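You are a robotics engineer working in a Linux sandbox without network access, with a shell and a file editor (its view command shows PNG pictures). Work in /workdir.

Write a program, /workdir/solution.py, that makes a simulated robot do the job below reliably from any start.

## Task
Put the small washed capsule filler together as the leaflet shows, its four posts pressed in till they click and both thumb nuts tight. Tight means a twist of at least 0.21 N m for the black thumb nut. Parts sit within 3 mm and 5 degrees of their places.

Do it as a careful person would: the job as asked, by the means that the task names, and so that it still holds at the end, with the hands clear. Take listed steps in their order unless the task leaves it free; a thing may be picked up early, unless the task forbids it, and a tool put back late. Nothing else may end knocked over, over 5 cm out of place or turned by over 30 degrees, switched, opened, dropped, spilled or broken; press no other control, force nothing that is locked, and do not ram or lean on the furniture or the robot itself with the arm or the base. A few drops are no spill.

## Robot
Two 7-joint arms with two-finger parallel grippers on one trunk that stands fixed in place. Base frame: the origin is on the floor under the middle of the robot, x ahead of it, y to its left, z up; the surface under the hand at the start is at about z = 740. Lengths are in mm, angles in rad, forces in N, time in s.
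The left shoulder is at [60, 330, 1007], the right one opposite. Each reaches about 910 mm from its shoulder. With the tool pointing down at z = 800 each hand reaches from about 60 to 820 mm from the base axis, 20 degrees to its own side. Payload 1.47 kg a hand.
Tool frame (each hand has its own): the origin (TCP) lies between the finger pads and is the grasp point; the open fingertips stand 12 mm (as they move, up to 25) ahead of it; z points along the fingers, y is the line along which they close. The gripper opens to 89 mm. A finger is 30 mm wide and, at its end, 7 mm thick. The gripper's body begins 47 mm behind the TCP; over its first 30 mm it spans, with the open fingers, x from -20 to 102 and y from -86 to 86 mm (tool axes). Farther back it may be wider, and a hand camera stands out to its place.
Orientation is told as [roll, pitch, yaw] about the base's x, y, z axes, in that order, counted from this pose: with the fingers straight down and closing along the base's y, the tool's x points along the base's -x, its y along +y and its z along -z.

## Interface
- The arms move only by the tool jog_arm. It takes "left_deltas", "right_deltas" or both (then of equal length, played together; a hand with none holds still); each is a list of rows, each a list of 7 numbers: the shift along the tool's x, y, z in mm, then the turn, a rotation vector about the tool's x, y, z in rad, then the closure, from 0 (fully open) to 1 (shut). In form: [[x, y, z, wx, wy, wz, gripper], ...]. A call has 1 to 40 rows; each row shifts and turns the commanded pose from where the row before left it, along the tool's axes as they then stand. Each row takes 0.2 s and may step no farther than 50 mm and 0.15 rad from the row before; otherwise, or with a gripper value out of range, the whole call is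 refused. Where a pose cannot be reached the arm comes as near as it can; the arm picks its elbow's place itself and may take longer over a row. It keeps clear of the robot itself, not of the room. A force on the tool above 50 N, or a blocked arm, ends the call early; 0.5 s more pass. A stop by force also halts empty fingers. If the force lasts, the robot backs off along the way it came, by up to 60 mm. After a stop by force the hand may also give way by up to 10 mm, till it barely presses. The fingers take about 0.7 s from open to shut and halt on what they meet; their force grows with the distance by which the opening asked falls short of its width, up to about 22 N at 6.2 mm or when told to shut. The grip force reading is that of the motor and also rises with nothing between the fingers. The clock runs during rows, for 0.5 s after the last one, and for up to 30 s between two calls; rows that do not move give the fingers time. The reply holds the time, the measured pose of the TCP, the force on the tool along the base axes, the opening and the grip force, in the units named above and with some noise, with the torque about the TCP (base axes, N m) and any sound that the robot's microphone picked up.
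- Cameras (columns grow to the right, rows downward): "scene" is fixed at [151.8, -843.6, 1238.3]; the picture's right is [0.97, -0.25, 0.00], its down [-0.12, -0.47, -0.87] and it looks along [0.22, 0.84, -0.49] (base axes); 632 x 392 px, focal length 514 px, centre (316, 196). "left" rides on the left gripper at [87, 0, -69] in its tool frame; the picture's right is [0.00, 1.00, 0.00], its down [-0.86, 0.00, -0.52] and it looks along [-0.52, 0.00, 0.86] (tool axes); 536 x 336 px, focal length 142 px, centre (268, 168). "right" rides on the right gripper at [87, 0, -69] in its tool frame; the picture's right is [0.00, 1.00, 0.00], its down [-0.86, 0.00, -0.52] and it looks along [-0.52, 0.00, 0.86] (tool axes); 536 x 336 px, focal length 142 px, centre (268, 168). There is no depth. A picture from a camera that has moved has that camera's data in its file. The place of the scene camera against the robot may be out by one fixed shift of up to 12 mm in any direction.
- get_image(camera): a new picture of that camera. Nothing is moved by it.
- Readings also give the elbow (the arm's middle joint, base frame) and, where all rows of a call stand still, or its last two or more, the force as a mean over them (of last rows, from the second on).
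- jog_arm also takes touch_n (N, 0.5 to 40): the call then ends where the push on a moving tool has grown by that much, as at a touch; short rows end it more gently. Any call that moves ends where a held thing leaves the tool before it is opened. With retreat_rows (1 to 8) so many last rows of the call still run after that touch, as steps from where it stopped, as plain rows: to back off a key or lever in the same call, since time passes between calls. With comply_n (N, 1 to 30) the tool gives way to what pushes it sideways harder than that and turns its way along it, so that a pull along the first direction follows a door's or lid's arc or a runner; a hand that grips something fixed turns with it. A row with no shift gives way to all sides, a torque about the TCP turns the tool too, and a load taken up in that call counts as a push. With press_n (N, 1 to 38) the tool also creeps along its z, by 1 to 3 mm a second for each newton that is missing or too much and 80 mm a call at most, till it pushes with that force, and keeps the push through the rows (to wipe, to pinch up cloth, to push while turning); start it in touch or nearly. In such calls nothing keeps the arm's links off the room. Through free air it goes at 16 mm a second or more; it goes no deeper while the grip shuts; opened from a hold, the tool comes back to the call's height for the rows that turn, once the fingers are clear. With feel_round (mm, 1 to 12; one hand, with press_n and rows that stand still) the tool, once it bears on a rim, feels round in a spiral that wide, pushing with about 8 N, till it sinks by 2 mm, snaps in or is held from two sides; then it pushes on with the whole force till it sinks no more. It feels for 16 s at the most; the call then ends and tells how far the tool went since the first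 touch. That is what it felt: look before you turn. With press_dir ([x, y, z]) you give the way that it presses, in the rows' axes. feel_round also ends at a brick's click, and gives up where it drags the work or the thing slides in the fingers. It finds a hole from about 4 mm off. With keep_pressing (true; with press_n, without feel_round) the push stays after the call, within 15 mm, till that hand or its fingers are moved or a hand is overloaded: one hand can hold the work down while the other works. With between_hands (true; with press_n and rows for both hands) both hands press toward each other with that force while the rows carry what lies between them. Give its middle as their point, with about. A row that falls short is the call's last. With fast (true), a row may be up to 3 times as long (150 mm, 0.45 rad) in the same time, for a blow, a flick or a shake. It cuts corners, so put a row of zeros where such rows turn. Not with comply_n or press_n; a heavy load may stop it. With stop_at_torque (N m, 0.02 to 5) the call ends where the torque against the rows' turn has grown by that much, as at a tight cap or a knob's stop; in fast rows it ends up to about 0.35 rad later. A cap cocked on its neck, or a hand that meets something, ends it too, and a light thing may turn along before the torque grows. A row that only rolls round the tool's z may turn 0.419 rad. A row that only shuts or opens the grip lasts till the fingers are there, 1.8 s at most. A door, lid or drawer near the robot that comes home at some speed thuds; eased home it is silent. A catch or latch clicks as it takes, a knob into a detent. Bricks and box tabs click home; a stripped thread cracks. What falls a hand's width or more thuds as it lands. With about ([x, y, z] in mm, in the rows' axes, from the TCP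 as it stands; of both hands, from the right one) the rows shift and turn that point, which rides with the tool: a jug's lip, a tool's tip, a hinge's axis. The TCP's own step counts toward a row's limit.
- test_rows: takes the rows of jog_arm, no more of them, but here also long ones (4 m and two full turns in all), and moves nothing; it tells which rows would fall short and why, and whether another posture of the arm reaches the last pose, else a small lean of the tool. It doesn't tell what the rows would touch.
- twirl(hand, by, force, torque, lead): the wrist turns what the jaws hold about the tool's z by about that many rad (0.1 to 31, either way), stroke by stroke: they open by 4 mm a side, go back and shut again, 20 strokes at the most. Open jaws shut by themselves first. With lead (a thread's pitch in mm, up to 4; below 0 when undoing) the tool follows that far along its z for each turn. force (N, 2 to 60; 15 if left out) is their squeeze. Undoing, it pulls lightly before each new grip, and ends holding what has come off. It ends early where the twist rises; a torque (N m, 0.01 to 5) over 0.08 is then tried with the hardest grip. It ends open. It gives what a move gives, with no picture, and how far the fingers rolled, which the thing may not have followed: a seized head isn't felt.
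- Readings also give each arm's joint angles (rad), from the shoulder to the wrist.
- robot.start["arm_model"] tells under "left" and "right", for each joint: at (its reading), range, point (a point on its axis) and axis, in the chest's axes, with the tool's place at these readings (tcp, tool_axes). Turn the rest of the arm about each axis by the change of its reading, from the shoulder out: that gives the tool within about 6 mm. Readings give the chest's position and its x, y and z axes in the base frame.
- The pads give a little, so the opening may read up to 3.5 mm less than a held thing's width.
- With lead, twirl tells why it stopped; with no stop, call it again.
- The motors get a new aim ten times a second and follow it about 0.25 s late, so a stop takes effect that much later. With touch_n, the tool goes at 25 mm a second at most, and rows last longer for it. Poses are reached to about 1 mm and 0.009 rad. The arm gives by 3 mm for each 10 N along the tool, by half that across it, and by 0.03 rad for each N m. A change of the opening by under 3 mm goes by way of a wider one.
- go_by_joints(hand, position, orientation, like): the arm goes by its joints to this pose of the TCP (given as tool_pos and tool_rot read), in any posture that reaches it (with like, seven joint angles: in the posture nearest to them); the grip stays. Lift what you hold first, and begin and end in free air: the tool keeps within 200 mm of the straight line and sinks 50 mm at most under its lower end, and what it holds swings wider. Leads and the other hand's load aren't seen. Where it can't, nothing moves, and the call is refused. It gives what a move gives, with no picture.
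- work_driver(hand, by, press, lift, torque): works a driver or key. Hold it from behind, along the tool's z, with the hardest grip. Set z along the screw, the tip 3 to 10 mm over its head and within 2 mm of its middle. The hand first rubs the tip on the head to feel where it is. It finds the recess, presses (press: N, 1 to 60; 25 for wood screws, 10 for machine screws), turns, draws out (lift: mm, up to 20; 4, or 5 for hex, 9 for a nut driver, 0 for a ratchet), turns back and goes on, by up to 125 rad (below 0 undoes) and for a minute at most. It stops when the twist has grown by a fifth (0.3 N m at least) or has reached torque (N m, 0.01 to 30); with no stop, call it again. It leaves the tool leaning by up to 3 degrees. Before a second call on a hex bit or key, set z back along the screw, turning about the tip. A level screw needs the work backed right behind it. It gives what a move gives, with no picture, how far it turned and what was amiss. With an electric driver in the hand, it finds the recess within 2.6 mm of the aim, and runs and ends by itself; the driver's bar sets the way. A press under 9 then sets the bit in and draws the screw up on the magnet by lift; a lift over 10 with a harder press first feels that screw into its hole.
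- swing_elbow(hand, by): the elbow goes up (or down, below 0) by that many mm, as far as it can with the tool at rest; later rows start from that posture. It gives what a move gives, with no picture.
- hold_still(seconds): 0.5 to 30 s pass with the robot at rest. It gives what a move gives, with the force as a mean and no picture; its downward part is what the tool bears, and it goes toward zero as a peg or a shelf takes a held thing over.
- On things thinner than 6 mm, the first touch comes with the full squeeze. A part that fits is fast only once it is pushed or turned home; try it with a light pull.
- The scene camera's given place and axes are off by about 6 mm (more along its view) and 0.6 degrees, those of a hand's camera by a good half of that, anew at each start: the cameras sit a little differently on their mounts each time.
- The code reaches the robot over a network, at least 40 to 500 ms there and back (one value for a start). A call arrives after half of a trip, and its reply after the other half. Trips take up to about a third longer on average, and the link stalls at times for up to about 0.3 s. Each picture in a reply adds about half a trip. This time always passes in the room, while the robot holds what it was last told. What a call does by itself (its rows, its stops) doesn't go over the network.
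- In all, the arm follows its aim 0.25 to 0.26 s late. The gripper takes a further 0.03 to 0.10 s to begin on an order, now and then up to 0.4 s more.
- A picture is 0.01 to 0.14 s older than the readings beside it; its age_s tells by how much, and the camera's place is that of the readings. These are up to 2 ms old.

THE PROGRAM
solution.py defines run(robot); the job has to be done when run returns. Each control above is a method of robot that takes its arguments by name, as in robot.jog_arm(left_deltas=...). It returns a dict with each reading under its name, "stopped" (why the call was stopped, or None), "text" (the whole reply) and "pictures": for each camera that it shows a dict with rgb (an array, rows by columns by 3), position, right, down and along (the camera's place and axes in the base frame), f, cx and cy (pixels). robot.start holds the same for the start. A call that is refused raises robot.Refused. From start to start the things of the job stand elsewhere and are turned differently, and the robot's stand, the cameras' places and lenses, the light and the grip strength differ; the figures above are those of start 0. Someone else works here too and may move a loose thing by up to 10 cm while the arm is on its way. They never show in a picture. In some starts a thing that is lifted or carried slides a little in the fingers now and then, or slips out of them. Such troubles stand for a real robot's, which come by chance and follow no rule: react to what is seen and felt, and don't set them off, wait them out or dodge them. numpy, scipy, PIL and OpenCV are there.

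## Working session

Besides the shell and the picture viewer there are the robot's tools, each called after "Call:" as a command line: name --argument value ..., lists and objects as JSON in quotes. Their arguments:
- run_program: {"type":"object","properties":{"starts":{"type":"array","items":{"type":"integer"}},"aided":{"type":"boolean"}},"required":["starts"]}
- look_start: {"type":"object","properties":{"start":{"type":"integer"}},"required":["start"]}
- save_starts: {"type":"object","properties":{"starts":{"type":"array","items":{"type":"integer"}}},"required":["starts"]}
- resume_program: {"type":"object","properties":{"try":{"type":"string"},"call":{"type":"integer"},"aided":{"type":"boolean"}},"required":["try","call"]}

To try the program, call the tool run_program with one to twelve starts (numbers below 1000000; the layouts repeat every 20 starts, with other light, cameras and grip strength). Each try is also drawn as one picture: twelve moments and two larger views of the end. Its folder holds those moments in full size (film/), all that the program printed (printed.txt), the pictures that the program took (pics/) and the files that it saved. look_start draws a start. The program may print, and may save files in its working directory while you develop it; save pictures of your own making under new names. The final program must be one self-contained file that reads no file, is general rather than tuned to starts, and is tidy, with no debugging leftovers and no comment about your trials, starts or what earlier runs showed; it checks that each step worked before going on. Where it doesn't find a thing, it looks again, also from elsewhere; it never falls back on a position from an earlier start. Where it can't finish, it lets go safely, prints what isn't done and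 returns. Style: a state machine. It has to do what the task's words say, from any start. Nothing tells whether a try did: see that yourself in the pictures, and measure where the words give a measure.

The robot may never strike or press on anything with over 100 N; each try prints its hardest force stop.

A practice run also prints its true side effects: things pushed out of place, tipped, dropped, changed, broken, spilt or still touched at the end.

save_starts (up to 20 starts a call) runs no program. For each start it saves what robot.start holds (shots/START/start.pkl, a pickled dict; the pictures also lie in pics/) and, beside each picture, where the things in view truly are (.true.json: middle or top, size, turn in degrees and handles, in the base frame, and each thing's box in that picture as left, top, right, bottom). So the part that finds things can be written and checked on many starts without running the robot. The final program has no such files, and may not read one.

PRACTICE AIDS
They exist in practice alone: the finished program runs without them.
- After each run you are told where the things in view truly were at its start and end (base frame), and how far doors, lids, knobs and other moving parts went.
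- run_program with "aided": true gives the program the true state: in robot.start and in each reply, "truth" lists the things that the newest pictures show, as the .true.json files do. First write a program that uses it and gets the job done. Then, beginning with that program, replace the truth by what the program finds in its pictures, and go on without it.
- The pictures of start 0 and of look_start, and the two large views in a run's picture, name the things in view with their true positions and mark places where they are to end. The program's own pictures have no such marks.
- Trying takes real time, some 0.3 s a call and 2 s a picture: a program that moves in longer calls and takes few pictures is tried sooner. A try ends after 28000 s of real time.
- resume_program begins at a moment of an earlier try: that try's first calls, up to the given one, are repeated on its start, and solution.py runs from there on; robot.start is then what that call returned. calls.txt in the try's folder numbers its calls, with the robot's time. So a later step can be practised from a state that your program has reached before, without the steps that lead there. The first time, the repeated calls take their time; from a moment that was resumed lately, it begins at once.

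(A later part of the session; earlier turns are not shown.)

```bash
cd /workdir && cat src/h_plan.py
```

```text
# ---------------------------------------------------------------- the leaflet's steps, and ways to hold the parts

@dataclass(eq=False)
class Place:
    """Where a part is put, in the base's frame.

    entry: the height of the part's underside at which it first meets what guides it.
    drop:  how far above the place it may be let go, to slide the rest of the way.
    touch: the force that counts as a touch.
    slack: how far above the place the pictures may put it when it is there.
    """
    shape: Shape
    pose: np.ndarray
    entry: float
    drop: float = 3.0
    touch: float = 6.0
    slack: float = 3.0
    part: Thing = None


POST_TOP = BASE_TOP - TENON + POST.height
SPRING_SEAT = BASE_TOP + 5
DECK = SPRING_SEAT + SPRING.height + LONG_PLATE.height
NUT_SEAT = DECK + WASHER.height
NUT_START = STUD_TOP - 7
CAPPED = DECK + MIDDLE_PLATE.height + CAPPING_PLATE.height
TIGHT = 0.3
CARD_LEAN = 0.12


def leaflet_steps():
    def centred(shape, z):
        return [Place(shape, shift(0, 0, z), POST_TOP, drop=12, slack=2.2)]

    return [[Place(POST, shift(x, y, BASE_TOP - TENON), BASE_TOP, drop=7, touch=5) for x, y in POST_SPOTS],
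            centred(EJECTOR, BASE_TOP),
            [Place(SPRING, shift(x, y, SPRING_SEAT), POST_TOP, drop=45, touch=4, slack=9) for x, y in POST_SPOTS],
            centred(LONG_PLATE, DECK - LONG_PLATE.height),
            [Place(WASHER, shift(x, y, DECK), STUD_TOP, drop=10, touch=3, slack=5) for x, y in STUD_SPOTS],
            [Place(NUT, shift(x, y, NUT_START), STUD_TOP, drop=3.5, touch=3, slack=4) for x, y in STUD_SPOTS],
            centred(MIDDLE_PLATE, DECK),
            centred(CAPPING_PLATE, DECK + MIDDLE_PLATE.height),
            centred(GUARD_FRAME, CAPPED),
            [Place(CARD, shift(-47, 0, BASE_TOP), 27.5, touch=3)],
            [Place(TAMPER, shift(0, 0, CAPPED - 8), CAPPED + GUARD_FRAME.height, touch=4)]]


@dataclass(eq=False)
class Hold:
    """A way to grip a part: the tool's pose in the part's frame, the width between the pads, and a reluctance."""
    grip: np.ndarray
    width: float
    cost: float


def hold(width, tips, cost=0.0, lean=0.0, yaw=0.0):
    """The hold that has the middle of the fingertips at this point of the part."""
    return Hold(shift(*tips) @ about_z(yaw) @ about_y(lean) @ DOWN @ shift(0, 0, -tip_depth(width)), width, cost)


def standing_holds(radius, high, highest):
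    """Holds on an upright round part; those higher up, off the middle or leaning are for tight corners."""
    holds = [hold(2 * radius, (0, 0, 2)), hold(2 * radius, (0, 0, 5), 0.3)]
    for z, cost in ((high, 1.0), (highest, 2.0)):
        holds += [hold(2 * radius, (aside, 0, z), cost + abs(aside) / 12) for aside in (0, -6, 6, -11, 11)]
    return holds + [hold(2 * radius, (0, 0, high), 1.8, lean) for lean in (-0.35, 0.35)]


def lying_holds(width, axis, slanted, crosswise):
    """Holds on a part that lies with its axis this high, with the fingers' low corners at these spots along it.

    From 45 degrees it can be set upright; from about straight above it can only be moved."""
    def by_corner(z, slope, cost):
        return hold(width, (1.3 - axis + 15 * abs(np.sin(slope)), 0, z - 15 * np.sign(slope) * np.cos(slope)), cost,
                    PI / 2 - slope)

    holds = [by_corner(z, PI / 4, 1.5 + k / 3) for k, z in enumerate(slanted)]
    holds += [by_corner(z, 0, 3 + k / 2) for k, z in enumerate(crosswise)]
    holds += [by_corner(z, side * slope, 4.5) for z in crosswise[:3] for slope in (0.15, 0.3, 0.45) for side in (-1, 1)]
    return holds + [spun(way, PI) for way in holds]


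def leaning_holds(width, z, leans, depths, asides):
    """Holds on a part that has toppled any way.  The fingertips pass this height on its axis by each depth."""
    return [hold(width, turned(about_y(side * lean), (side * aside, 0, -depth)) + z * UP,
                 1.5 + lean + 0.6 * k + abs(aside) / 9, side * lean)
            for lean in leans for side in (-1, 1) for k, depth in enumerate(depths) for aside in asides]


def spun(way, angle):
    return replace(way, grip=way.grip @ about_z(angle))


# The deeper a part sits between the pads, the farther it can slide there without falling.
PLATE_HOLDS = [hold(58, (0, along, tips), cost + abs(along) / 16, yaw=PI / 2)
               for tips, cost in ((-7, 0), (-3, 1), (1.2, 2), (3, 4)) for along in (0, -14, 14, -28, 28)]
# A washer that lies flat is pinched by the low corners of leaning fingers, which bear on the ground.
PINCHES = [hold(14.6, (1 - 15 * np.cos(lean), 0, 0.7 + 15 * np.sin(lean)), cost, lean)
           for lean, cost in ((0.25, 1.5), (0.42, 2.5), (0.12, 3))]
PINCH_TURNS = PI / 20 * np.array([1, -1, 2, -2])
SCREWING = hold(26.8, (0, 0, 4))
HOLDS = {
    POST: [hold(10, (0, 0, z), cost) for cost, z in enumerate((31, 43, 55))]
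    + lying_holds(10, 5, (62, 50, 72), (45, 25, 65, 12, 74)),
    SPRING: standing_holds(7.5, 11, 14.5) + lying_holds(15, 7.5, (10, 13, 7), (10, 16, 4, 21, -1))
    + [spun(hold(20, (-6.2, 0, 10), 5, PI / 2), side * PI / 2) for side in (-1, 1)],
    WASHER: [hold(14.6, (0, 0, -5), yaw=PI / 8), hold(14.6, (0, 0, -2), 0.8, yaw=PI / 8)] + PINCHES,
    NUT: standing_holds(13.4, 8, 11) + leaning_holds(26.8, 10.5, (0.5, 0.8, 1.1, 1.57), (8, 4), (0, -4, 4, -9, 9))
    + leaning_holds(26.8, 10.5, (2.55,), (2.8,), (12,)),
    CARD: [hold(70, (aside, 0, z), cost + 5 * abs(lean), lean) for lean in (0, -CARD_LEAN, CARD_LEAN)
           for aside in (-5, 5) for z, cost in ((28, 0), (39, 1))]
    + lying_holds(70, 3.6, (47,), (47, 35)),
    TAMPER: [hold(12, (0, 0, z), cost, lean, PI / 2)
             for z, cost, lean in ((16, 0, 0), (22, 0.6, 0), (26, 1.5, -0.35), (26, 1.5, 0.35))]
    + leaning_holds(58, 30, (0.5, 0.8, 1.57), (6, 3, -1), (0, -4)),
    **dict.fromkeys(PLATES, PLATE_HOLDS),
}


@dataclass(eq=False)
class Plan:
    """With which arm and hold a part is taken and where it is let go, and how wide the fingers open for each."""
    arm: Arm
    hold: Hold
    grasp: np.ndarray
    opening: float
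    goal: np.ndarray
    release: float

    @property
    def ends(self):
        return np.array([self.grasp, self.goal @ self.hold.grip])

    @property
    def attitudes(self):
        return self.ends[:, :3, :3]


SHOVE_RUN_UP = 7


@dataclass(eq=False)
class Shove:
    """With which arm a part is pushed, between which two poses of the tool, and where that should leave it."""
    arm: Arm
    ends: np.ndarray
    goal: np.ndarray


def crowding(room, tool, width, slacks):
    """How tight it is for the fingers, from zero to infinite, with the best of these slacks a side; and the opening."""
    tightest = room.clearance(placed(tool, gripper_skin(width)))
    best = (np.inf, width)
    for slack in slacks if tightest > 1.2 else ():
        gap = min(tightest, slack + 1, room.clearance(placed(tool, gripper_skin(width + 2 * slack))))
        if gap > 1.2:
            best = min(best, (8 / gap - 1, width + 2 * slack))
        if gap >= min(tightest, slack):
            break
    return best


def is_workable(tool, arm):
    return tool[2, 2] < -0.5 and np.isfinite(arm.strain(tool))


@dataclass(eq=False)
class Goal:
    """Poses in any of which a part may be left, and how far above them it may be let go."""
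    poses: list
    drop: float = 0.0


class Planner:
    """Finds ways to bring a part to a goal.  The first of the arms is preferred; grasps tried before are shunned."""

    def __init__(self, part, bench, arms, shunned):
        self.part, self.shape, self.bench, self.room = part, part.shape, bench, bench.room(part)
        self.arms, self.shunned = arms, shunned
        self.takes, self.leaves = (functools.lru_cache(maxsize=None)(lambda *given, ways=ways: list(ways(*given)))
                                   for ways in (self.ways_to_take, self.ways_to_leave))

    def ways_to_take(self, part, way, arm):
        """Each feasible grasp with this hold: its cost, the tool's pose and the opening."""
        for tool in squared_up(part) @ np.array(self.shape.symmetries()) @ way.grip:
            if abs(tool[2, 1]) < (0.14 if self.shape.turns > 2 else 0.6) and is_workable(tool, arm):
                cost, opening = crowding(self.room, tool, way.width, (7, 4, 2.7, 1.8))
                cost += sum(distance(tool, old) < 8 and dot(tool[:3, 1], old[:3, 1]) ** 2 > 0.8 for old in self.shunned)
                if np.isfinite(cost):
                    yield cost + arm.strain(tool) + 0.08 * abs(arm.winding(tool) - arm.winding(arm.pose)), tool, opening

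    def release(self, way, pose, height):
        cost, opening = crowding(self.room, raised(pose, height) @ way.grip, way.width, (4, 2.5))
        return cost + 0.01 * height, opening, height

    def ways_to_leave(self, goal, way, arm):
        """Each feasible release with this hold: its cost, the part's pose and the opening."""
        for pose in goal.poses:
            tool = pose @ way.grip
            if abs(tool[2, 1]) < 0.14 and is_workable(tool, arm):
                heights = {share * goal.drop for share in (0, 0.4, 0.8)}
                cost, release, height = min(self.release(way, pose, height) for height in heights)
                if np.isfinite(cost):
                    yield cost + arm.strain(tool), raised(pose, height), release

    def plans(self, part, goal):
        """Plans that differ from one another, the easiest first."""
        plans, ways = [], sorted(HOLDS[self.shape], key=lambda way: way.cost)
        for way, (rank, arm) in itertools.product(ways, enumerate(self.arms)):
            if len(plans) > 8 and min(cost for cost, _ in plans) < way.cost + 0.4 * rank + 3:
                continue
            for take, grasp, opening in self.takes(part, way, arm):
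                for leave, pose, release in self.leaves(goal, way, arm):
                    turning = abs(arm.winding(pose @ way.grip) - arm.winding(grasp))
                    cost = way.cost + take + leave + 0.1 * turning + 0.4 * rank
                    plans.append((cost, Plan(arm, way, grasp, opening, pose, release)))
        distinct = []
        for _, plan in sorted(plans, key=lambda entry: entry[0]):
            alike = [old for old in distinct if old.arm is plan.arm]
            if len(alike) < 8 and not any(np.allclose(plan.attitudes, old.attitudes, atol=0.4) for old in alike):
                distinct.append(plan)
        return distinct

    def free_spots(self, rest):
        """Poses in which the part would rest thus on the board or the table with ample room, the nearest first."""
        shape, middle, board = self.shape, self.part.middle, self.bench.board
        spots = placed(board.pose, [(x, y, 0) for x in range(-140, 170, 25) for y in range(-450, 450, 25)])
        margins = 22 * np.array([(0, 0, 0), (1, 0, 0), (-1, 0, 0), (0, 1, 0), (0, -1, 0)])
        for at in spots[np.argsort(norm(spots - middle))]:
            near = self.room.solids.near(at, shape.size + 130)
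            for yaw in np.arange(8 if shape.turns <= 2 or tilt(rest) else 1) * PI / 4:
                resting = about_z(yaw) @ at_rest(shape, rest)
                heights = near.heights((placed(resting, shape.bulk)[:, None] + margins).reshape(-1, 3) + at)
                if np.ptp(heights) < 1 and heights[0] < self.bench.board_top + 1 and norm((at - middle)[:2]) > 25:
                    yield shift(at[0], at[1], heights[0]) @ resting

    def detours(self, goal):
        """Plans that bring the part to a free spot from which there is a way to the goal; last, by a short fall."""
        for drop, rest in itertools.product((0, 16), self.shape.rests[:2]):
            for spot in itertools.islice(self.free_spots(rest), 0, 200, 7):
                plans = self.plans(self.part, Goal([spot @ symmetry for symmetry in self.shape.symmetries()], drop))
                if plans and self.plans(Thing(self.shape, spot), goal):
                    yield from plans[:3]

    def lanes(self):
        """Frames under the part's middle whose y it can be pushed along, and how far; first those to the most room."""
        outside = placed(self.part.pose, skin(self.shape.prisms + self.shape.studs, 4))
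        foot = np.append(self.part.middle[:2], outside[:, 2].min())
        waist = np.unique(np.round(outside[:, :2] / 3) * 3, axis=0)
        waist = np.insert(waist, 2, foot[2] + 0.7 * np.ptp(outside[:, 2]), 1)
        upper = outside[outside[:, 2] > foot[2] + 2.5]
        if not len(upper):
            return []
        solids, lanes = self.room.solids.near(foot, self.shape.size + 190), []
        tightest = min(solids.gaps(upper).min(), 0) - 1.5
        for yaw in heading(self.bench.board.pose) + np.arange(24) * PI / 12:
            lane = frame(foot, yaw * UP)
            for length in range(10, 160, 10):
                way = length * lane[:3, 1]
                fallen = placed(inv(self.bench.board.pose), foot + way)[0] < TABLE_EDGE + 40
                if fallen or solids.gaps(upper + way).min() < tightest:
                    break
                room = np.minimum(solids.gaps(waist + way, steep=10).min(0), 22)
                lanes.append((room.mean() + room.min() - 0.08 * length, lane, length))
        return [(lane, length) for _, lane, length in sorted(lanes, key=lambda entry: -entry[0]) if length > 10]

    def pushes(self):
        """Ways to push the part along those lanes with the flat of the shut fingers."""
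        fingers, blocked = gripper_skin(0), []
        ways = [(aside, 0) for aside in (0, -6, 6, -12, 12) + (-22, 22) * (self.shape in PLATES)]
        for lane, length in self.lanes():
            if any(lane is other for other in blocked):
                continue
            behind = placed(inv(lane) @ self.part.pose, self.shape.skin)[:, 1].min() - 14
            starts = [lane @ hold(0, (aside, behind, 1.3 + 15 * abs(np.sin(lean))), lean=lean).grip @ about_z(turn)
                      for aside, lean in ways + [(-10, 0.35), (10, -0.35)] for turn in (0, PI)]
            starts = [start for start in starts if self.room.clearance(placed(start, fingers)) > 1.2]
            blocked += [] if starts else [lane]
            for start, arm in itertools.product(starts, self.arms):
                path = frame(np.outer(np.linspace(0, length + SHOVE_RUN_UP, 2 + length // 10), lane[:3, 1])) @ start
                if is_workable(path[0], arm) and is_workable(path[-1], arm) \
                        and all(self.room.clearance(placed(tool, fingers)) > 1.2 for tool in path):
                    yield Shove(arm, path[[0, -1]], shift(*length * lane[:3, 1]) @ self.part.pose)
                    break

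    def shoves(self):
        """Those pushes, first the ones after which the part is easiest to take."""
        def effort(shove):
            takes = (way.cost + take for way in sorted(HOLDS[self.shape], key=lambda way: way.cost)
                     for take, _, _ in self.ways_to_take(Thing(self.shape, shove.goal), way, shove.arm))
            return min(itertools.islice(takes, 6), default=np.inf) + 0.02 * distance(*shove.ends)

        return sorted(itertools.islice(self.pushes(), 40), key=effort)
```

```bash
cd /workdir && cat src/g_arm.py; cat plates.py; cat dbg.py
```

```text
# ---------------------------------------------------------------- the arms

class Mishap(Exception):
    """Something went otherwise than planned; the job goes on from a fresh look."""


class Dropped(Mishap):
    """The held part has left the fingers."""


SLIDE = 12.0


class Arm:
    """One arm with its gripper and its camera.  A held part is its load, posed in the tool's frame."""

    def __init__(self, robot, name):
        self.robot, self.name = robot, name
        self.side = 1 if name == "left" else -1
        self.shoulder = np.array([60.0, 330.0 * self.side, 1007.0])
        self.home = pointing_down((330, 480 * self.side, 1020), 0.9 * self.side)
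        self.closure = self.load_width = 0.0
        self.load, self.clicked, self.tangled = None, False, False
        self.note(robot.start)
        self.mount = inv(self.pose) @ camera_pose(robot.start["pictures"][name])

    def note(self, reply):
        turn = Rotation.from_euler("xyz", reply[f"{self.name}_tool_rot"]).as_rotvec()
        self.pose = frame(reply[f"{self.name}_tool_pos"], turn) @ DOWN
        self.width = reply[f"{self.name}_grip_width"]
        self.roll = reply[f"{self.name}_joint angles"][6]
        self.twisted = any(np.abs(reply[f"{self.name}_joint angles"][:3]) > (2.2, 1.35, 1.6))
        self.stopped = reply["stopped"] or ""
        self.clicked |= "snap" in str(reply.get("heard"))

    @property
    def load_pose(self):
        return self.pose @ self.load.pose

    @property
    def has_lost_load(self):
        return self.load and self.width < 0.6 * self.load_width

    # -- what the arm can reach

    def outward(self, pose):
        """The horizontal way from the shoulder to the wrist."""
        return (pose[:3, 3] - 230 * pose[:3, 2] - self.shoulder)[:2]

    def bearing(self, pose):
        return np.arctan2(*self.outward(pose)[::-1])

    def winding(self, pose):
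        """About how far the last joint stands from its lower stop at a pose."""
        return (self.side * (heading(pose @ DOWN) - self.bearing(pose)) + 0.2) % (2 * PI) - 0.2

    def strain(self, pose):
        """Zero for a pose well within reach, up to about 1 at its limits, infinite beyond them."""
        reach, winding = norm(self.outward(pose)), self.winding(pose)
        if not (215 < reach < 716 and 0.1 < winding < 5.8):
            return np.inf
        return ramp(reach, 650, 716) + ramp(reach, 280, 215) + 0.5 * ramp(abs(winding - 2.95), 2.5, 2.85)

    def route(self, waypoints, step, turn_step=0.14):
        """Poses in straight lines through the waypoints, turning the way round that the wrist allows."""
        poses = [self.pose]
        winding = self.roll + PI + wrap(self.winding(self.pose) - self.roll - PI)
        for end in waypoints:
            start = poses[-1]
            yaws = [heading(pose @ DOWN) for pose in (start, end)]
            leans = [turn_of(about_z(-yaw) @ pose @ DOWN) for yaw, pose in zip(yaws, (start, end))]
            turn = wrap(yaws[1] - yaws[0])
            winding += self.side * (turn - wrap(self.bearing(end) - self.bearing(start)))
            laps = int(winding < -0.4) - int(winding > 6.3) if abs(turn) > 0.2 else 0
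            turn, winding = turn + self.side * 2 * PI * laps, winding + 2 * PI * laps
            count = int(np.ceil(max(distance(start, end) / step, (abs(turn) + norm(leans[1] - leans[0])) / turn_step)))
            for share in np.arange(1, count + 1) / max(count, 1):
                at = start[:3, 3] + share * (end[:3, 3] - start[:3, 3])
                lean = leans[0] + share * (leans[1] - leans[0])
                poses.append(frame(at, (yaws[0] + share * turn) * UP) @ frame(turn=lean) @ DOWN)
        return np.array(poses)

    def rows(self, poses):
        steps = inv(poses[:-1]) @ poses[1:]
        return [[*map(float, step[:3, 3]), *map(float, turn_of(step)), self.closure] for step in steps]

    def reaches(self, *waypoints):
        try:
            reply = self.robot.test_rows(**{f"{self.name}_deltas": self.rows(self.route(waypoints, 200, 0.7))})
        except self.robot.Refused:
            return False
        return "every row is in reach" in reply

    # -- moving

    def jog(self, rows, **guards):
        """Plays rows, and tells whether they ran to their end."""
        for first in range(0, len(rows), 40):
            self.note(self.robot.jog_arm(**{f"{self.name}_deltas": rows[first:first + 40]}, **guards))
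            if self.has_lost_load:
                raise Dropped(f"the {self.load.shape.name} left the fingers")
            if self.stopped:
                return False
        return True

    def move(self, *waypoints, step=40):
        if not self.jog(self.rows(self.route(waypoints, step))):
            why = self.stopped
            self.wait()
            raise Mishap(f"the {self.name} arm was {why}")

    def probe(self, target, touch, step=2):
        """Moves slowly toward a pose, and tells whether it touched something on the way."""
        return not self.jog(self.rows(self.route([target], step)), touch_n=touch)

    def is_held_down(self):
        """Draws the hand up a little, and tells whether that is resisted.  A first stop may be the end of a push."""
        above = raised(self.pose, 12)
        return all(self.probe(above, touch=3) for _ in range(3))

    def wait(self, rows=3, **guards):
        return self.jog([[0, 0, 0, 0, 0, 0, self.closure]] * rows, **guards)

    def press_down(self, force, rows=5, **guards):
        self.wait(rows, press_n=force, press_dir=[float(value) for value in -self.pose[2, :3]], **guards)

    def settle(self, target, point=(0, 0, 0), within=0.5):
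        """Nudges the tool until this point of it stands where it would at the target pose."""
        for gain in (1, 0.9, 0.7, 0.7, 0.6, 0.6):
            error, turn = placed(target, point) - placed(self.pose, point), turn_of(inv(self.pose) @ target)
            if norm(error * (1, 1, 0.5)) <= within and norm(turn) < 0.012:
                return
            swung = self.pose @ shift(*point) @ frame(turn=gain * turn * (norm(turn) > 0.006)) @ inv(shift(*point))
            self.move(shift(*gain * error) @ swung, step=5)
        if norm(placed(target, point) - placed(self.pose, point)) > 3:
            self.tangled = True
            raise Mishap(f"the {self.name} arm does not get to its pose")

    def travel(self, target, room, opening=None):
        """Goes up as far as the skyline asks, across, and down to the target."""
        if opening is not None:
            self.closure = closure_for(opening)
        poses = self.route([target], 12, 0.1)
        lacking = room.overlap(placed(poses, self.cloud())).max(1) + 12
        if (lacking < 0).all():
            return self.move(target)
        cruise = (poses[:, 2, 3] + lacking).max()
        start, end = (raised(pose, max(0, cruise - pose[2, 3])) for pose in (self.pose, target))
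        if end[2, 3] - target[2, 3] > 5 and distance(start, end) > 60:
            self.move(start, end)
            return self.move(end, target, step=15)
        return self.move(start, end, target, step=40 if distance(start, end) > 60 else 15)

    def unwind(self):
        """From free air to its home, in the posture that leaves the joints the most room: the elbow straight up."""
        like = [-self.side * self.bearing(self.home), -0.6, 0, 2.4, 0, 1.3, self.winding(self.home) - PI]
        go_home = functools.partial(self.robot.go_by_joints, hand=self.name, position=self.home[:3, 3].tolist(),
                                    orientation=[0, 0, float(heading(self.home @ DOWN))],
                                    like=[float(angle) for angle in like])
        self.tangled = False
        try:
            self.note(go_home())
        except self.robot.Refused:
            with contextlib.suppress(self.robot.Refused):
                self.note(self.robot.swing_elbow(hand=self.name, by=300))
                self.note(go_home())

    def cloud(self):
        """Points all over the gripper, in the tool's frame: on the way to the opening asked for, or with its load as
        far down as that may have slid."""
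        if self.load:
            slid = placed(shift(0, 0, SLIDE) @ self.load.pose, self.load.shape.skin)
            return np.vstack([gripper_skin(round(self.width))[::2], slid])
        widths = np.linspace(self.width, OPEN * (1 - self.closure), 3)
        return np.vstack([gripper_skin(width)[::2] for width in set(np.round(widths))])

    # -- turning a nut

    def roll_by(self, angle, lead=0.0, **guards):
        """Rolls about the fingers, following a thread of this pitch; tells whether nothing stopped it."""
        count = int(np.ceil(abs(angle) / 0.82))
        rolling = [[0, 0, 0, 0, 0, float(angle / count / 2), self.closure]] * count if count else []
        sinking = [[0, 0, float(lead * angle / (2 * PI)), 0, 0, 0, self.closure]] if lead else []
        return self.jog(rolling + sinking + rolling, **guards)

    def spin(self, angle, opening):
        """Runs the nut between the fingers down or up by this angle, stroke by stroke; tells how far it sinks."""
        axis, way, done = self.pose[:3, 3].copy(), np.sign(angle), 0.0
        while abs(angle - done) > 0.3:
            self.roll_by(self.side * self.roll - 2.5 * way)
            sunk = axis - THREAD_PITCH * done / (2 * PI) * UP
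            self.settle(pointing_down(sunk, heading(self.pose @ DOWN)), (0, 0, 20), within=0.6)
            self.shut()
            before = self.roll
            free = self.roll_by(np.clip(angle - done, -5, 5), THREAD_PITCH, stop_at_torque=0.12 if way > 0 else 0.4)
            done += way * abs(self.roll - before)
            self.open_to(opening)
            if not free or way * (angle - done) < 0:
                break
        return THREAD_PITCH * done / (2 * PI)

    def tighten(self, torque):
        """Turns the nut between the fingers until it resists with this torque; tells how far that was."""
        rolled = 0.0
        for _ in range(3):
            reply = self.robot.twirl(hand=self.name, by=12, torque=torque, lead=THREAD_PITCH)
            self.note(reply)
            self.closure = closure_for(self.width)
            rolled += float(reply.get("fingers rolled") or 0)
            if "torque asked for" in self.stopped:
                return rolled
        raise Mishap("a thumb nut does not get tight")

    # -- the fingers and the camera

    def open_to(self, width):
        self.load, self.closure = None, closure_for(width)
        self.wait(2)

    def shut(self):
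        self.closure = 1.0
        self.wait(2)

    def ease_onto(self, width):
        """Shuts by two light steps on a thin thing, which would flip if the fingers shut on it at once."""
        for asked in (width + 2.4, width - 1.6, 0):
            self.closure = closure_for(asked)
            self.wait(2)

    def lift(self, load, width, off):
        """Lifts the load that the fingers have shut on.  They centre it; otherwise it sits off its pose by so much."""
        self.load = Thing(load.shape, shift(off[0], 0, off[2]) @ load.pose)
        self.load_width, self.clicked = width, False
        self.move(raised(self.pose, 27), step=7)

    def view(self, picture):
        blinds = [(prism, self.pose) for prism in finger_prisms(self.width) + PALM]
        return View(picture, self.pose @ self.mount, blinds + (self.load.shape.at(self.load_pose) if self.load else []))

    def look(self):
        return self.view(self.robot.get_image(camera=self.name)["pictures"][self.name])

    def viewpoint(self, eye, attitude, room):
        """The tool's pose in this attitude with the camera at this place, or as much higher as the skyline asks."""
        return room.over(moved_to(attitude, eye - turned(attitude, self.mount[:3, 3])), self.cloud(), 16)


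def closure_for(width):
    return float(np.clip(1 - width / OPEN, 0, 1))


# offline: a plate lying on the board, in the state in which it is due
from dbg import *
def state(shape,run='035_start135'):
    R=Run(run); n=[k for k,l in R.lines('APPROACH '+shape.name)][0]; J=offline(R.job(n))
    J.place=[p for p in J.places if p.shape is shape][0]; J.part=J.bench.of_shape(shape)[0]; return J
def put(J,x,y,yaw,z=0):
    J.part.pose=J.base.pose@shift(x,y,z)@about_z(np.radians(yaw)); J.part.racked=False; J.shunned=[]
from rec import *
from t6 import offline
import time
def why(J,part,only=None):
    P=Planner(part,J.bench,J.arms,[]); out=[]
    for i,w in enumerate(HOLDS[part.shape]):
        best=None
        for tool in squared_up(part)@np.array(part.shape.symmetries())@w.grip:
            if tool[2,2]<-0.5 and abs(tool[2,1])<(0.14 if part.shape.turns>2 else 0.6):
                st=min(a.strain(tool) for a in J.arms); pts=placed(tool,gripper_skin(w.width+5.4)); g=P.room.solids.gaps(pts,steep=4); g=g.min(0) if g.ndim>1 else g
                c=(np.isfinite(st),round(g.min(),1),gripper_skin(w.width+5.4)[g.argmin()].round().astype(int).tolist(),pts[g.argmin()].round().astype(int).tolist())
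                best=max(best,c) if best else c
        if best: out.append((best[0],best[1],i,*best[2:]))
    for o in sorted(out,reverse=True)[:only or 5]: print('    ',*o)
def show(J):
    t=time.time(); p=J.make_plan()
    if p is None: print('  NONE',round(time.time()-t,1)); return
    print('  ','direct' if J.direct else 'VIA',p.arm.name,HOLDS[J.part.shape].index(p.hold),'cost',round(p.hold.cost,1),p.opening,p.release,'goal',p.goal[:3,3],p.goal[:3,2],'toolz',p.ends[:,:3,2].round(2).tolist(),round(time.time()-t,1)); return p
def truth(R,n,name):
    c={(tuple(x['centre']),x['yaw'],x['tilt']) for m in R.images() if n-16<m<=n for x in (lambda t:(t['things'] if isinstance(t,dict) else t) or [])(R.call(m)[2].get('truth')) if name in x['name']}
    return sorted(c)
```

```bash
cd /workdir && cat src/c_parts.py; cat dev_tail.py; cat build.sh
```

```text
# ---------------------------------------------------------------- the parts

FLIP = about_x(PI)
ON_ITS_SIDE = about_y(PI / 2)


@dataclass(eq=False)
class Shape:
    """A kind of thing.  Its frame lies in the middle of its underside, with y along its longer side.

    turns:   how many turns about its z leave it the same.
    rests:   the attitudes in which it can lie on a flat surface.
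    sought:  the attitudes in which it is looked for, if not those.
    spacing: the distance between the points that stand for its edges.
    faint:   the merit under which the pictures are taken not to show it.
    wary:    how much more merit it needs where it is not expected, since much else looks like it.
    crisp:   how much the exact fit of its edges counts, beside the merit, in telling how it lies.
    vague:   by how much these must rise for it to be taken to lean.
    repeats: shifts after which it looks much the same.
    covers:  those of its prisms that are of another colour.
    """
    name: str
    colour: str
    prisms: list
    holes: list = field(default_factory=list)
    studs: list = field(default_factory=list)
    turns: int = 2
    reversible: bool = False
    rests: tuple = (np.eye(4),)
    sought: tuple = ()
    spacing: float = 7.0
    faint: float = 0.6
    wary: float = 0.0
    crisp: float = 2.0
    vague: float = 0.08
    repeats: tuple = ()
    covers: list = field(default_factory=list)

    def __post_init__(self):
        blended = [stud.low for stud in self.studs if stud.flare]
        rims = [prism.outline(z, self.spacing) for prism in self.prisms + self.holes for z in (prism.low, prism.high)
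                if z not in blended]
        rims += [prism.outline(prism.high, self.spacing) for prism in self.studs]
        self.rims, self.rim_ways = (np.vstack(column) for column in zip(*rims))
        self.height = max(prism.high for prism in self.prisms + self.studs)
        self.middle = np.array([0, 0, self.height / 2])
        self.size = norm(self.rims - self.middle).max()
        self.skin = skin(self.prisms + self.studs, max(4, self.size / 15))
        self.skin = self.material_among(self.skin)
        cloud = np.random.default_rng(0).uniform(self.skin.min(0), self.skin.max(0), (2000, 3))
        self.bulk = self.material_among(cloud)[:60]
        cloud = np.random.default_rng(0).uniform(self.skin.min(0) - 7, self.skin.max(0) + 7, (2000, 3))
        away = Solids(self.at(np.eye(4))).gaps(cloud).min(0)
        self.halo = cloud[(away > 3.5) & (away < 7)][:150]

    def material_among(self, points):
        inside = Solids(self.at(np.eye(4))).gaps(points).min(0) < 0.01
        hollow = Solids((hole, np.eye(4)) for hole in self.holes).gaps(points).min(0, initial=1) < 0.01
        return points[inside & ~hollow]

    def at(self, pose):
        return [(prism, pose) for prism in self.prisms + self.studs]

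    def contour(self, eye):
        """All edges that might show to an eye at this place in the shape's frame."""
        flanked = self.prisms + [prism for prism in self.studs if prism.flare]
        lines = [(self.rims, self.rim_ways)] + [prism.flanks(eye, 0.6 * self.spacing) for prism in flanked]
        return tuple(np.vstack(column) for column in zip(*lines))

    def surround(self, eye):
        """Points that such an eye sees just beside the shape."""
        grown = Solids(self.at(np.eye(4))).first_hits(eye, self.halo, shrink=-2.5)
        return self.halo[np.isinf(grown)]

    def symmetries(self):
        turns = [about_z(2 * PI * k / self.turns) for k in range(self.turns)]
        flipped = [turn @ shift(0, 0, self.height) @ FLIP for turn in turns]
        return turns + flipped if self.reversible else turns


POST_SPOTS = [(x, y) for y in (-70, 70) for x in (18, -18)]
STUD_SPOTS = [(0, -112), (0, 112)]
CAPSULE_SPOTS = [(13 * i, 13 * (j - 3.5)) for i in (-1, 0, 1) for j in range(8)]
# A plate's holes repeat, so it looks much the same when shifted by their pitch.
HOLE_PITCHES = tuple(shift(13 * i, 13 * j, 0) for i, j in [(-1, 0), (1, 0), (0, -1), (0, 1), (0, -2), (0, 2)])
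BASE_TOP = 17.7
STUD_TOP = 70.0
TENON = 11.5
THREAD_PITCH = 1.25


def bores(spots, radius, high):
    return [cylinder(x, y, radius, 0, high) for x, y in spots]


def plate(name, colour, half_length, thickness, holes, **more):
    return Shape(name, colour, [Prism(0, 0, 29, half_length, 0, thickness, 6)],
                 holes + bores(POST_SPOTS, 5.3, thickness), repeats=HOLE_PITCHES, **more)


@functools.lru_cache(maxsize=None)
def stacked(layers):
    """The base as one shape with these plates, each given with the height of its underside."""
    def lifted(kind, some=((BASE, 0),) + layers):
        return [replace(prism, low=prism.low + z, high=prism.high + z) for shape, z in some
                for prism in getattr(shape, kind)]

    covers = lifted("prisms", [(shape, z) for shape, z in layers if shape.colour != BASE.colour])
    return Shape("filler", BASE.colour, lifted("prisms"), lifted("holes"), turns=1, repeats=HOLE_PITCHES, covers=covers)


BASE = Shape("base", "green",
             [Prism(-9, 0, 49, 130, 0, BASE_TOP, 6), Prism(-47, 0, 6, 40, BASE_TOP, 27.5)]
             + [cylinder(x, y, 3.75, BASE_TOP, STUD_TOP) for x, y in STUD_SPOTS],
             bores(POST_SPOTS, 4.1, BASE_TOP) + [Prism(-47, 0, 2.4, 36.1, BASE_TOP, 27.5)], turns=1)
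POST = Shape("post", "steel", [cylinder(0, 0, 4, 0, TENON), cylinder(0, 0, 5, TENON, 79)],
             studs=[replace(cylinder(0, 0, 2.2, 79, 87), flare=2.8)], spacing=2.7, faint=0.35, vague=0.12,
             turns=24, rests=(ON_ITS_SIDE, np.eye(4)),
             sought=tuple(about_y(PI / 2 + slope) for slope in (0, -0.28, 0.28, -0.6, 0.6)))
EJECTOR = plate("ejector plate", "black", 82, 5, [], studs=[cylinder(x, y, 2.5, 5, 17) for x, y in CAPSULE_SPOTS])
SPRING = Shape("spring", "coil", [cylinder(0, 0, 7.5, 0, 20)], bores([(0, 0)], 5.7, 20), reversible=True,
               turns=24, rests=(np.eye(4), ON_ITS_SIDE), faint=0.75, crisp=0, vague=0.2)
LONG_PLATE = plate("long plate", "green", 126, 12, bores(CAPSULE_SPOTS, 3.9, 12) + bores(STUD_SPOTS, 4.3, 12))
WASHER = Shape("washer", "mirror", [cylinder(0, 0, 8, 0, 1.6)], bores([(0, 0)], 4.2, 1.6), turns=8,
               sought=(np.eye(4), ON_ITS_SIDE, about_y(0.7)), faint=0.5, wary=0.2, vague=0.12)
NUT = Shape("thumb nut", "black", [cylinder(0, 0, 13.45, 5, 16), cylinder(0, 0, 7, 0, 5)], bores([(0, 0)], 4, 16),
            turns=24, rests=(np.eye(4), ON_ITS_SIDE, about_y(0.66), FLIP), faint=0.8)
MIDDLE_PLATE = plate("middle plate", "orange", 82, 8, bores(CAPSULE_SPOTS, 4.05, 8))
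CAPPING_PLATE = plate("capping plate", "green", 82, 10, bores(CAPSULE_SPOTS, 4.05, 10))
GUARD_FRAME = plate("guard frame", "cream", 82, 12, [Prism(0, 0, 21.7, 55.6, 0, 12)])
CARD = Shape("scraper card", "none", [Prism(0, 0, 1.2, 35, 0, 42), Prism(0, 0, 4, 35, 42, 53.5)], spacing=5,
             rests=(np.eye(4), about_y(PI / 2 - 0.067)), faint=0.25)
TAMPER = Shape("tamper", "blue", [Prism(0, 0, 20, 54, 8, 13, 3), Prism(0, 0, 6, 29, 13, 36, 2)],
               studs=[Prism(0, 0, 15.5, 48, 0, 8)], spacing=5,
               rests=(np.eye(4), about_y(1.06), ON_ITS_SIDE, about_y(2.12)))

PLATES = (EJECTOR, LONG_PLATE, MIDDLE_PLATE, CAPPING_PLATE, GUARD_FRAME)

BOARD_TOP = 12.0
LONG_RAILS = [(-100, -57.5, 24), (-100, 57.5, 24)]
BOARD = Shape("board", "none",
              [Prism(0, 0, 160, 315, 0, BOARD_TOP), Prism(-40, -225, 15, 76, BOARD_TOP, 34),
               Prism(140, 0, 10, 30, BOARD_TOP, 23)]
              + [Prism(x, y + side * 30, 28, 4, BOARD_TOP, 24) for side in (-1, 1)
                 for x, y in [(-115, -225), (-110, 225), (-8, 225), (95, 225)]]
              + [Prism(x, y, 25, 4, BOARD_TOP, top) for x, y, top in LONG_RAILS],
              studs=[cylinder(12, y, 4.5, BOARD_TOP, 21) for y in (-165, -205, -245, -285)]
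              + [cylinder(62, y, radius, BOARD_TOP, top) for y in (-165, -205) for radius, top in ((5, 20), (3.5, 24))]
              + [cylinder(62, y, 3, BOARD_TOP, 18) for y in (-243, -289)],
              turns=1, spacing=12)
LEAFLET = Shape("leaflet", "cream", [Prism(1, 0, 1, 210, 0, 297)], turns=1, spacing=20)
TABLE = Prism(0, 0, 3000, 3000, -60, 0)
TABLE_EDGE = -203.0

# Where the board's racks keep the parts, and where the leaflet is propped up behind it: where to look first.
RACKED = [(BASE, shift(60, 0, 12)), (LONG_PLATE, shift(-100, 0, 24)), (MIDDLE_PLATE, shift(-110, 225, 24)),
          (CAPPING_PLATE, shift(-8, 225, 24)), (EJECTOR, shift(95, 225, 24)), (GUARD_FRAME, shift(-115, -225, 24)),
          (TAMPER, shift(125, -225, 12)), (CARD, shift(140, 0, 12))] \
    + [(POST, shift(-40, y, 12)) for y in (-165, -205, -245, -285)] \
    + [(WASHER, shift(62, y, 20)) for y in (-165, -205)]
KIT = Shape("kit", "green", [replace(shape.prisms[0], x=shape.prisms[0].x + pose[0, 3], y=pose[1, 3], low=pose[2, 3],
                                     high=pose[2, 3] + shape.prisms[0].high) for shape, pose in RACKED[:4]], turns=1)
PROPPED = shift(225, 10, 6) @ about_y(PI / 6)




# ================================================================ development only
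import pickle as _pk, os as _os, time as _tm, json as _js, io as _io, traceback as _tb, re as _re
np.set_printoptions(suppress=True, linewidth=220, precision=2)
_SH = {s.name: s for s in list(globals().values()) if isinstance(s, Shape)}
_LOG = [None]; _N = [0]; _T = [0.0]; _TRUTH = {}
import ctypes as _ct, threading as _th
_libc = _ct.CDLL('libc.so.6')
def _mem(f, k): return int(_re.findall(k + r':\s+(\d+)', open(f).read())[0]) // 1024
def _watch():
    while True:
        _tm.sleep(0.3 + _os.getpid() % 7 / 20)
def _log(*a):
    if _LOG[0]: print(f'[{_N[0]} {_T[0]:.0f}s]', *a, file=_LOG[0], flush=True)
_look = Arm.look
def _look2(s):
    v = _look(s); path = f'{_os.getcwd()}/view_{_N[0]}.pkl'; v.path = path
    with open(path, 'wb') as o: _pk.dump(dict(image=cv2.imencode('.png', np.round(v.image * 16).astype(np.uint16))[1], focal=v.focal, centre=v.centre, pose=v.pose, blinds=[(tuple(vars(p).values()), q) for p, q in v.blinds]), o)
    return v
def _oldview(path):
    d = _pk.load(open(path, 'rb')); v = View(dict(rgb=np.zeros((336, 536, 3)), f=d['focal'], cx=0, cy=0), d['pose'], [(Prism(*p), q) for p, q in d['blinds']])
    v.image, v.centre, v.path = cv2.imdecode(d['image'], -1).astype(np.float32) / 16, d['centre'], path; return v
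Arm.look = _look2
class _P(_pk.Pickler):
    def persistent_id(s, o):
        if isinstance(o, Shape): return ('shape', o.name)
        if isinstance(o, _Rec): return ('robot', '')
        if isinstance(o, View): return ('view', o.path)
        if isinstance(o, type) and o.__module__ == __name__: return ('class', o.__name__)
        return None
class _U(_pk.Unpickler):
    def persistent_load(s, i): return _SH[i[1]] if i[0] == 'shape' else globals()[i[1]] if i[0] == 'class' else _oldview(i[1]) if i[0] == 'view' else s.robot
class _Rec:
    def __init__(s, robot):
        s.r = robot; s.Refused = robot.Refused; s.start = robot.start; s.f = open('rec.pkl', 'wb'); s.keep('start', {}, robot.start)
    def keep(s, name, k, r):
        r = dict(r); r['pictures'] = {c: {**p, 'rgb': cv2.imencode('.png', p['rgb'])[1]} for c, p in (r.get('pictures') or {}).items()}; r.pop('text', None)
        _pk.dump((name, k, r), s.f); s.f.flush()
    def __getattr__(s, name):
        def call(**k):
            _N[0] += 1
            r = getattr(s.r, name)(**k); s.keep(name, k, r); _T[0] = r.get('time', _T[0]) or _T[0]
            if name == 'get_image':
                t = r.get('truth'); _TRUTH['t'] = t['things'] if isinstance(t, dict) else t; _TRUTH.setdefault('all', []).append(_TRUTH['t'])
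            elif name == 'test_rows':
                if 'every row is in reach' not in r: _log('   test', r.get('text', '')[:160].replace('\n', ' '))
            else:
                h = k.get('hand') or ('left' if 'left_deltas' in k else 'right'); rows = np.array(k.get(h + '_deltas', [[0] * 7]))
                ex = {a: b for a, b in k.items() if not a.endswith('deltas') and a != 'press_dir'}
                xt = {a: str(b)[:90] for a, b in r.items() if b and not a.startswith(('left', 'right', 'chest', 'text', 'pictures', 'time', 'arm_model', 'truth', 'stopped in', 'stops so'))}
                _log('   ', name[:3], h[0], len(rows), ex or '', np.array(r[h + '_tool_pos']), np.array(r[h + '_tool_rot']), 'F', np.array(r[h + '_force']), 'M', r[h + '_moment'][2], 'w', r[h + '_grip_width'], xt or '')
            return r
        return call
_NAME = {SPRING:'coil spring',NUT:'black thumb nut',TAMPER:'small blue tamper',GUARD_FRAME:'small guard frame',EJECTOR:'ejector plate',POST:'guide post',WASHER:'steel washer',CARD:'white scraper card',MIDDLE_PLATE:'small middle plate',CAPPING_PLATE:'small capping plate',LONG_PLATE:'long hole plate'}
def _err(t):
    c = [x for x in _TRUTH.get('t') or [] if x['name'] == _NAME.get(t.shape)]
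    if not c: return ''
    x = min(c, key=lambda x: norm(t.middle - x['centre'])); return f"err{t.middle - x['centre']} true tilt {x['tilt']}" if norm(t.middle - x['centre']) < 25 else ''
def _say(t): return f'{t.shape.name} m{t.merit:.2f} {t.middle} yaw{np.degrees(heading(t.pose)):.1f} tilt{np.degrees(tilt(t.pose)):.1f} {_err(t)}'
def _wrap(cls, name, after):
    f = getattr(cls, name)
    def g(s, *a, **k):
        b = after(s, a, None, None); r = f(s, *a, **k); after(s, a, r, b if b is not None else 0); return r
    setattr(cls, name, g)
def _state(name):
    f = getattr(Job, name)
    def g(s):
        if name in ('choose', 'tighten', 'search', 'pick', 'carry', 'shove') and _LOG[0]:
            with open(f'job_{_N[0]}.pkl', 'wb') as o: _P(o).dump((s, name))
        try: return f(s)
        except Mishap as m: _log('MISHAP', m); raise
    setattr(Job, name, g)
for _s in State:
    if _s is not State.END: _state(_s.name.lower())
_wrap(Bench, 'take_stock', lambda s, a, r, b: b is None or _log('  stock', s.board.pose[:3, 3], 'leaflet', s.leaflet.pose[:3, 3], round(heading(s.leaflet.pose), 2), ' '.join(f'{p.shape.name[:3]}{p.merit:.2f}' for p in s.parts)))
_wrap(Bench, 'search', lambda s, a, r, b: b is None or [_log('  cand', _say(t)) for t in r])
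_wrap(Bench, 'confirm', lambda s, a, r, b: b is None or _log('  confirm', r, _say(a[0])))
_wrap(Job, 'make_plan', lambda s, a, r, b: b is None or (s.plan is None and not _log('  plan NONE')) or _log('  plan', s.plan.arm.name, 'direct' if s.direct else 'VIA', 'hold', HOLDS[s.part.shape].index(s.plan.hold), 'open', s.plan.opening, s.plan.release, 'wind', np.array([s.plan.arm.winding(p) for p in (s.plan.grasp, s.plan.goal @ s.plan.hold.grip)]), 'goal', s.plan.goal[:3, 3]))
_wrap(Job, 'refit_base', lambda s, a, r, b: s.base.pose if b is None else _log('  base', s.base.pose[:3, 3], round(np.degrees(heading(s.base.pose)), 2), 'moved', round(distance(b, s.base.pose), 1), f'm{_M[0].merit:.2f}'))
_wrap(Job, 'refit_load', lambda s, a, r, b: s.arm.load.pose if b is None else _log('  load shift', placed(s.arm.load.pose, s.arm.load.shape.middle) - placed(b, s.arm.load.shape.middle), np.degrees(turn_of(s.arm.load.pose @ inv(b))), _say(_M[0]), '| before', _err(Thing(s.arm.load.shape, s.arm.pose @ b))))
_wrap(Job, 'look_at_place', lambda s, a, r, b: b is None or _log('  seen', r is not None, _say(_M[0]), 'off', _M[0].middle - a[0].part.middle))
_wrap(Job, 'feel_nut', lambda s, a, r, b: b is None or _log('  gap', round(r, 2), _say(a[0].part)))
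_wrap(Job, 'look_at_card', lambda s, a, r, b: b is None or _log('  seen', r is not None, _say(a[0])))
_M = [None]; _examine = examine
def examine(*a, **k):
    _M[0] = _examine(*a, **k); return _M[0]
_D = dict(rows=None, left=0)
def _droptest(job, names, seed):
    """drop each named part n times, recover it, put it back"""
    rng = np.random.default_rng(seed); res = []
    jog, seat, choose, pick, give_up = Arm.jog, Job.seat, Job.choose, Job.pick, Job.give_up
    def slip(arm, rows):
        shape, c = arm.load.shape, arm.closure; wide = closure_for(min(arm.width + 12, 88)); _D['rows'] = None; _D['left'] -= 1
        jog(arm, rows[:-2] + [r[:6] + [wide] for r in rows[-2:]] + [[0, 0, 0, 0, 0, 0, wide]] * 2)
        _log('DROP', shape.name, arm.load_pose[:3, 3]); job.setbacks = 0; res.append(shape.name[:4] + ':'); arm.closure = 1.0; arm.wait(3); raise Mishap('not dropped')
    def jog2(arm, rows, **g):
        if arm.load and _D['rows'] is not None and not g and job.direct:
            if _D['rows'] < len(rows): slip(arm, rows[:_D['rows'] + 2])
            _D['rows'] -= len(rows)
        return jog(arm, rows, **g)
    def pick2(s):
        _D['rows'] = int(rng.integers(2, 15)) if _D['left'] else None
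        r = pick(s)
        if s.direct and res and res[-1][-1] == ':': res[-1] += f'ok{s.setbacks}'; _log('RECOVERED', s.part.shape.name)
        if not _D['left'] and s.direct: Job.set_down(s); return nxt(s)
        return r
    def seat2(s): _D['rows'] = None; s.arm.move(shift(*rng.uniform(-25, 25, 2), 35) @ s.arm.pose); slip(s.arm, [])
    def nxt(s):
        if not names: s.steps = []; print(' '.join(res)); return State.WITHDRAW
        name, _D['left'] = names.pop(0); s.steps = [[next(p for st in leaflet_steps() for p in st if p.shape.name.startswith(name))]]
        s.setbacks = s.misses = 0; s.lost_at = s.found = s.doubted = None; s.shunned, s.dismissed, s.nuts_tight = [], [], True; _log('NEXT', name); return State.CHOOSE
    def choose2(s): return nxt(s) if not s.nuts_tight else choose(s)
    def give2(s):
        _log('GAVE UP'); res.append('FAIL'); _D['rows'] = None
        if s.arm.load: Job.set_down(s)
        return nxt(s)
    Arm.jog, Job.seat, Job.choose, Job.pick, Job.give_up = jog2, seat2, choose2, pick2, give2
def _inject(job, p, seed):
    """the whole job without tightening; each part is dropped once with chance p; a place that fails is skipped"""
    rng = np.random.default_rng(seed); done = set(); job.nuts_tight = True
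    jog, seat, pick, give_up = Arm.jog, Job.seat, Job.pick, Job.give_up
    def slip(arm, rows):
        shape = arm.load.shape; wide = closure_for(min(arm.width + 12, 88)); _D['rows'] = None
        jog(arm, rows[:-2] + [r[:6] + [wide] for r in rows[-2:]] + [[0, 0, 0, 0, 0, 0, wide]] * 2)
        _log('DROP', shape.name, arm.load_pose[:3, 3]); arm.closure = 1.0; arm.wait(3); raise Mishap('not dropped')
    def jog2(arm, rows, **g):
        if arm.load and _D['rows'] is not None and not g and job.direct:
            if _D['rows'] < len(rows): slip(arm, rows[:_D['rows'] + 2])
            _D['rows'] -= len(rows)
        return jog(arm, rows, **g)
    def pick2(s):
        if s.place not in done and s.direct:
            done.add(s.place); _D['rows'] = int(rng.integers(2, 15)) if rng.random() < p * (1.6 if s.place.shape in (WASHER, CARD, TAMPER) else 1) else None
        return pick(s)
    def seat2(s):
        if _D['rows'] is None: return seat(s)
        s.arm.move(shift(*rng.uniform(-20, 20, 2), 20) @ s.arm.pose) if _D.update(rows=None) is None else 0; slip(s.arm, [])
    def give2(s):
        print('GAVE UP ' + s.place.shape.name); _D['rows'] = None
        if s.arm.load: Job.set_down(s)
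        s.steps = [[q for q in st if q is not s.place] for st in s.steps]; s.setbacks = s.misses = 0; s.lost_at = s.found = s.doubted = None; s.shunned, s.dismissed = [], []
        _D['left'] += 1
        return State.CHOOSE if _D['left'] < 3 else State.WITHDRAW
    Arm.jog, Job.seat, Job.pick, Job.give_up = jog2, seat2, pick2, give2
def _cardtest(job, plan):
    check, wedge, res = Job.check, Job.wedge, []
    def wedge2(s): return wedge(s) if plan[0] == 'w' else s.let_go()
    def check2(s):
        place, part = s.place, s.place.part; n = _N[0]
        if place.shape is not CARD: return check(s)
        for aside in ((0, 0, 135), (-20, 75, 120), (-20, -75, 120)): s.look_from(part.middle + aside, part.middle)
        t = [x for x in _TRUTH['t'] if x['name'] == _NAME[CARD]][0]; p = [x for x in _TRUTH['t'] if x['name'] == _NAME[LONG_PLATE]][0]
        r = f"{plan[0]}{'r' if s.part.racked else 'v'}:{t['tilt']}/{t['yaw'] - p['yaw']:.0f}/{t['centre'][0] - p['centre'][0] + 47:.0f}"; res.append(r); _log('CARDTEST', n, r, t['centre'], p['centre'], p['yaw'])
        s.refit_base([s.arm.look()]); plan.pop(0)
        if not plan: print(' '.join(res)); return State.WITHDRAW
        place.part = s.doubted = None; s.setbacks = s.misses = 0; s.shunned = []; part.racked = t['tilt'] <= 1
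        return State.CHOOSE
    Job.check, Job.wedge, Job.lies_in = check2, wedge2, lambda *a: False
def _truths(s, a, r, b):
    if b is None: return 0
    c = {(tuple(x['centre']), x['yaw'], x['tilt']) for t in _TRUTH.get('all', [])[-len(r):] for x in t or [] if x['name'] == _NAME.get(s.place.shape)}
    _log('  truth', *sorted(c))
_wrap(Job, 'look_again', _truths)
def run(robot):
    _LOG[0] = open('log.txt', 'w'); rec = _Rec(robot); job = None; state = State.FIND_BOARD
    if robot.start['time'] > 0:
        path = open('/workdir/resume.txt').read().strip(); u = _U(open(path, 'rb')); u.robot = rec; job, name = u.load(); state = State[name.upper()]
        _N[0] = int(_re.findall(r'job_(\d+)', path)[0])
        for p, q in zip(job.places, [q for st in leaflet_steps() for q in st]): p.pose, p.entry, p.drop, p.touch, p.slack = q.pose, q.entry, q.drop, q.touch, q.slack
        rec.start = {**robot.start, "pictures": {h: dict(position=[0,0,0], right=[1,0,0], down=[0,1,0], along=[0,0,1]) for h in HANDS}}
        rec.start.update({k: v for k, v in _pk.load(open("/workdir/shots/0/start.pkl", "rb")).items() if k not in rec.start})
        for a, b in vars(Job(rec)).items(): vars(job).setdefault(a, b)
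        for arm in job.arms:
            for a, b in vars(Arm(rec, arm.name)).items(): vars(arm).setdefault(a, b)
        if isinstance(job.plan, Plan): job.plan.hold = min(HOLDS[job.place.shape], key=lambda h: np.abs(h.grip - job.plan.hold.grip).sum())
    _th.Thread(target=_watch, daemon=True).start()
    import builtins; out = []
    globals()['print'] = lambda *a, **k: builtins.print(*a, **k) if 'file' in k else (out.append(a[0]), _log('>>', *a))
    job = job or Job(rec); K = int(_re.findall(r'start(\d+)', _os.getcwd())[0]); cfg = _js.load(open('/workdir/dev.json'))
    if str(K) in cfg: _droptest(job, cfg[str(K)], K)
    if cfg.get('card'): _cardtest(job, list(cfg['card']))
    if 2000 <= K < 3000: _inject(job, cfg['p'], K)
    try: job.run(state)
    except Exception: _log(_tb.format_exc()); out.append(_tb.format_exc()[-300:])
    builtins.print(f'{sum("in place" in o for o in out)} placed, {_T[0]:.0f}s;', '; '.join(o for o in out if 'in place' not in o)[-330:])
#!/bin/sh
cd /workdir && cat src/[a-z]_*.py > core.py && python3 -m py_compile core.py || exit 1
case "$1" in dev) cat core.py dev_tail.py > solution.py;; final) cp core.py solution.py;; esac
```

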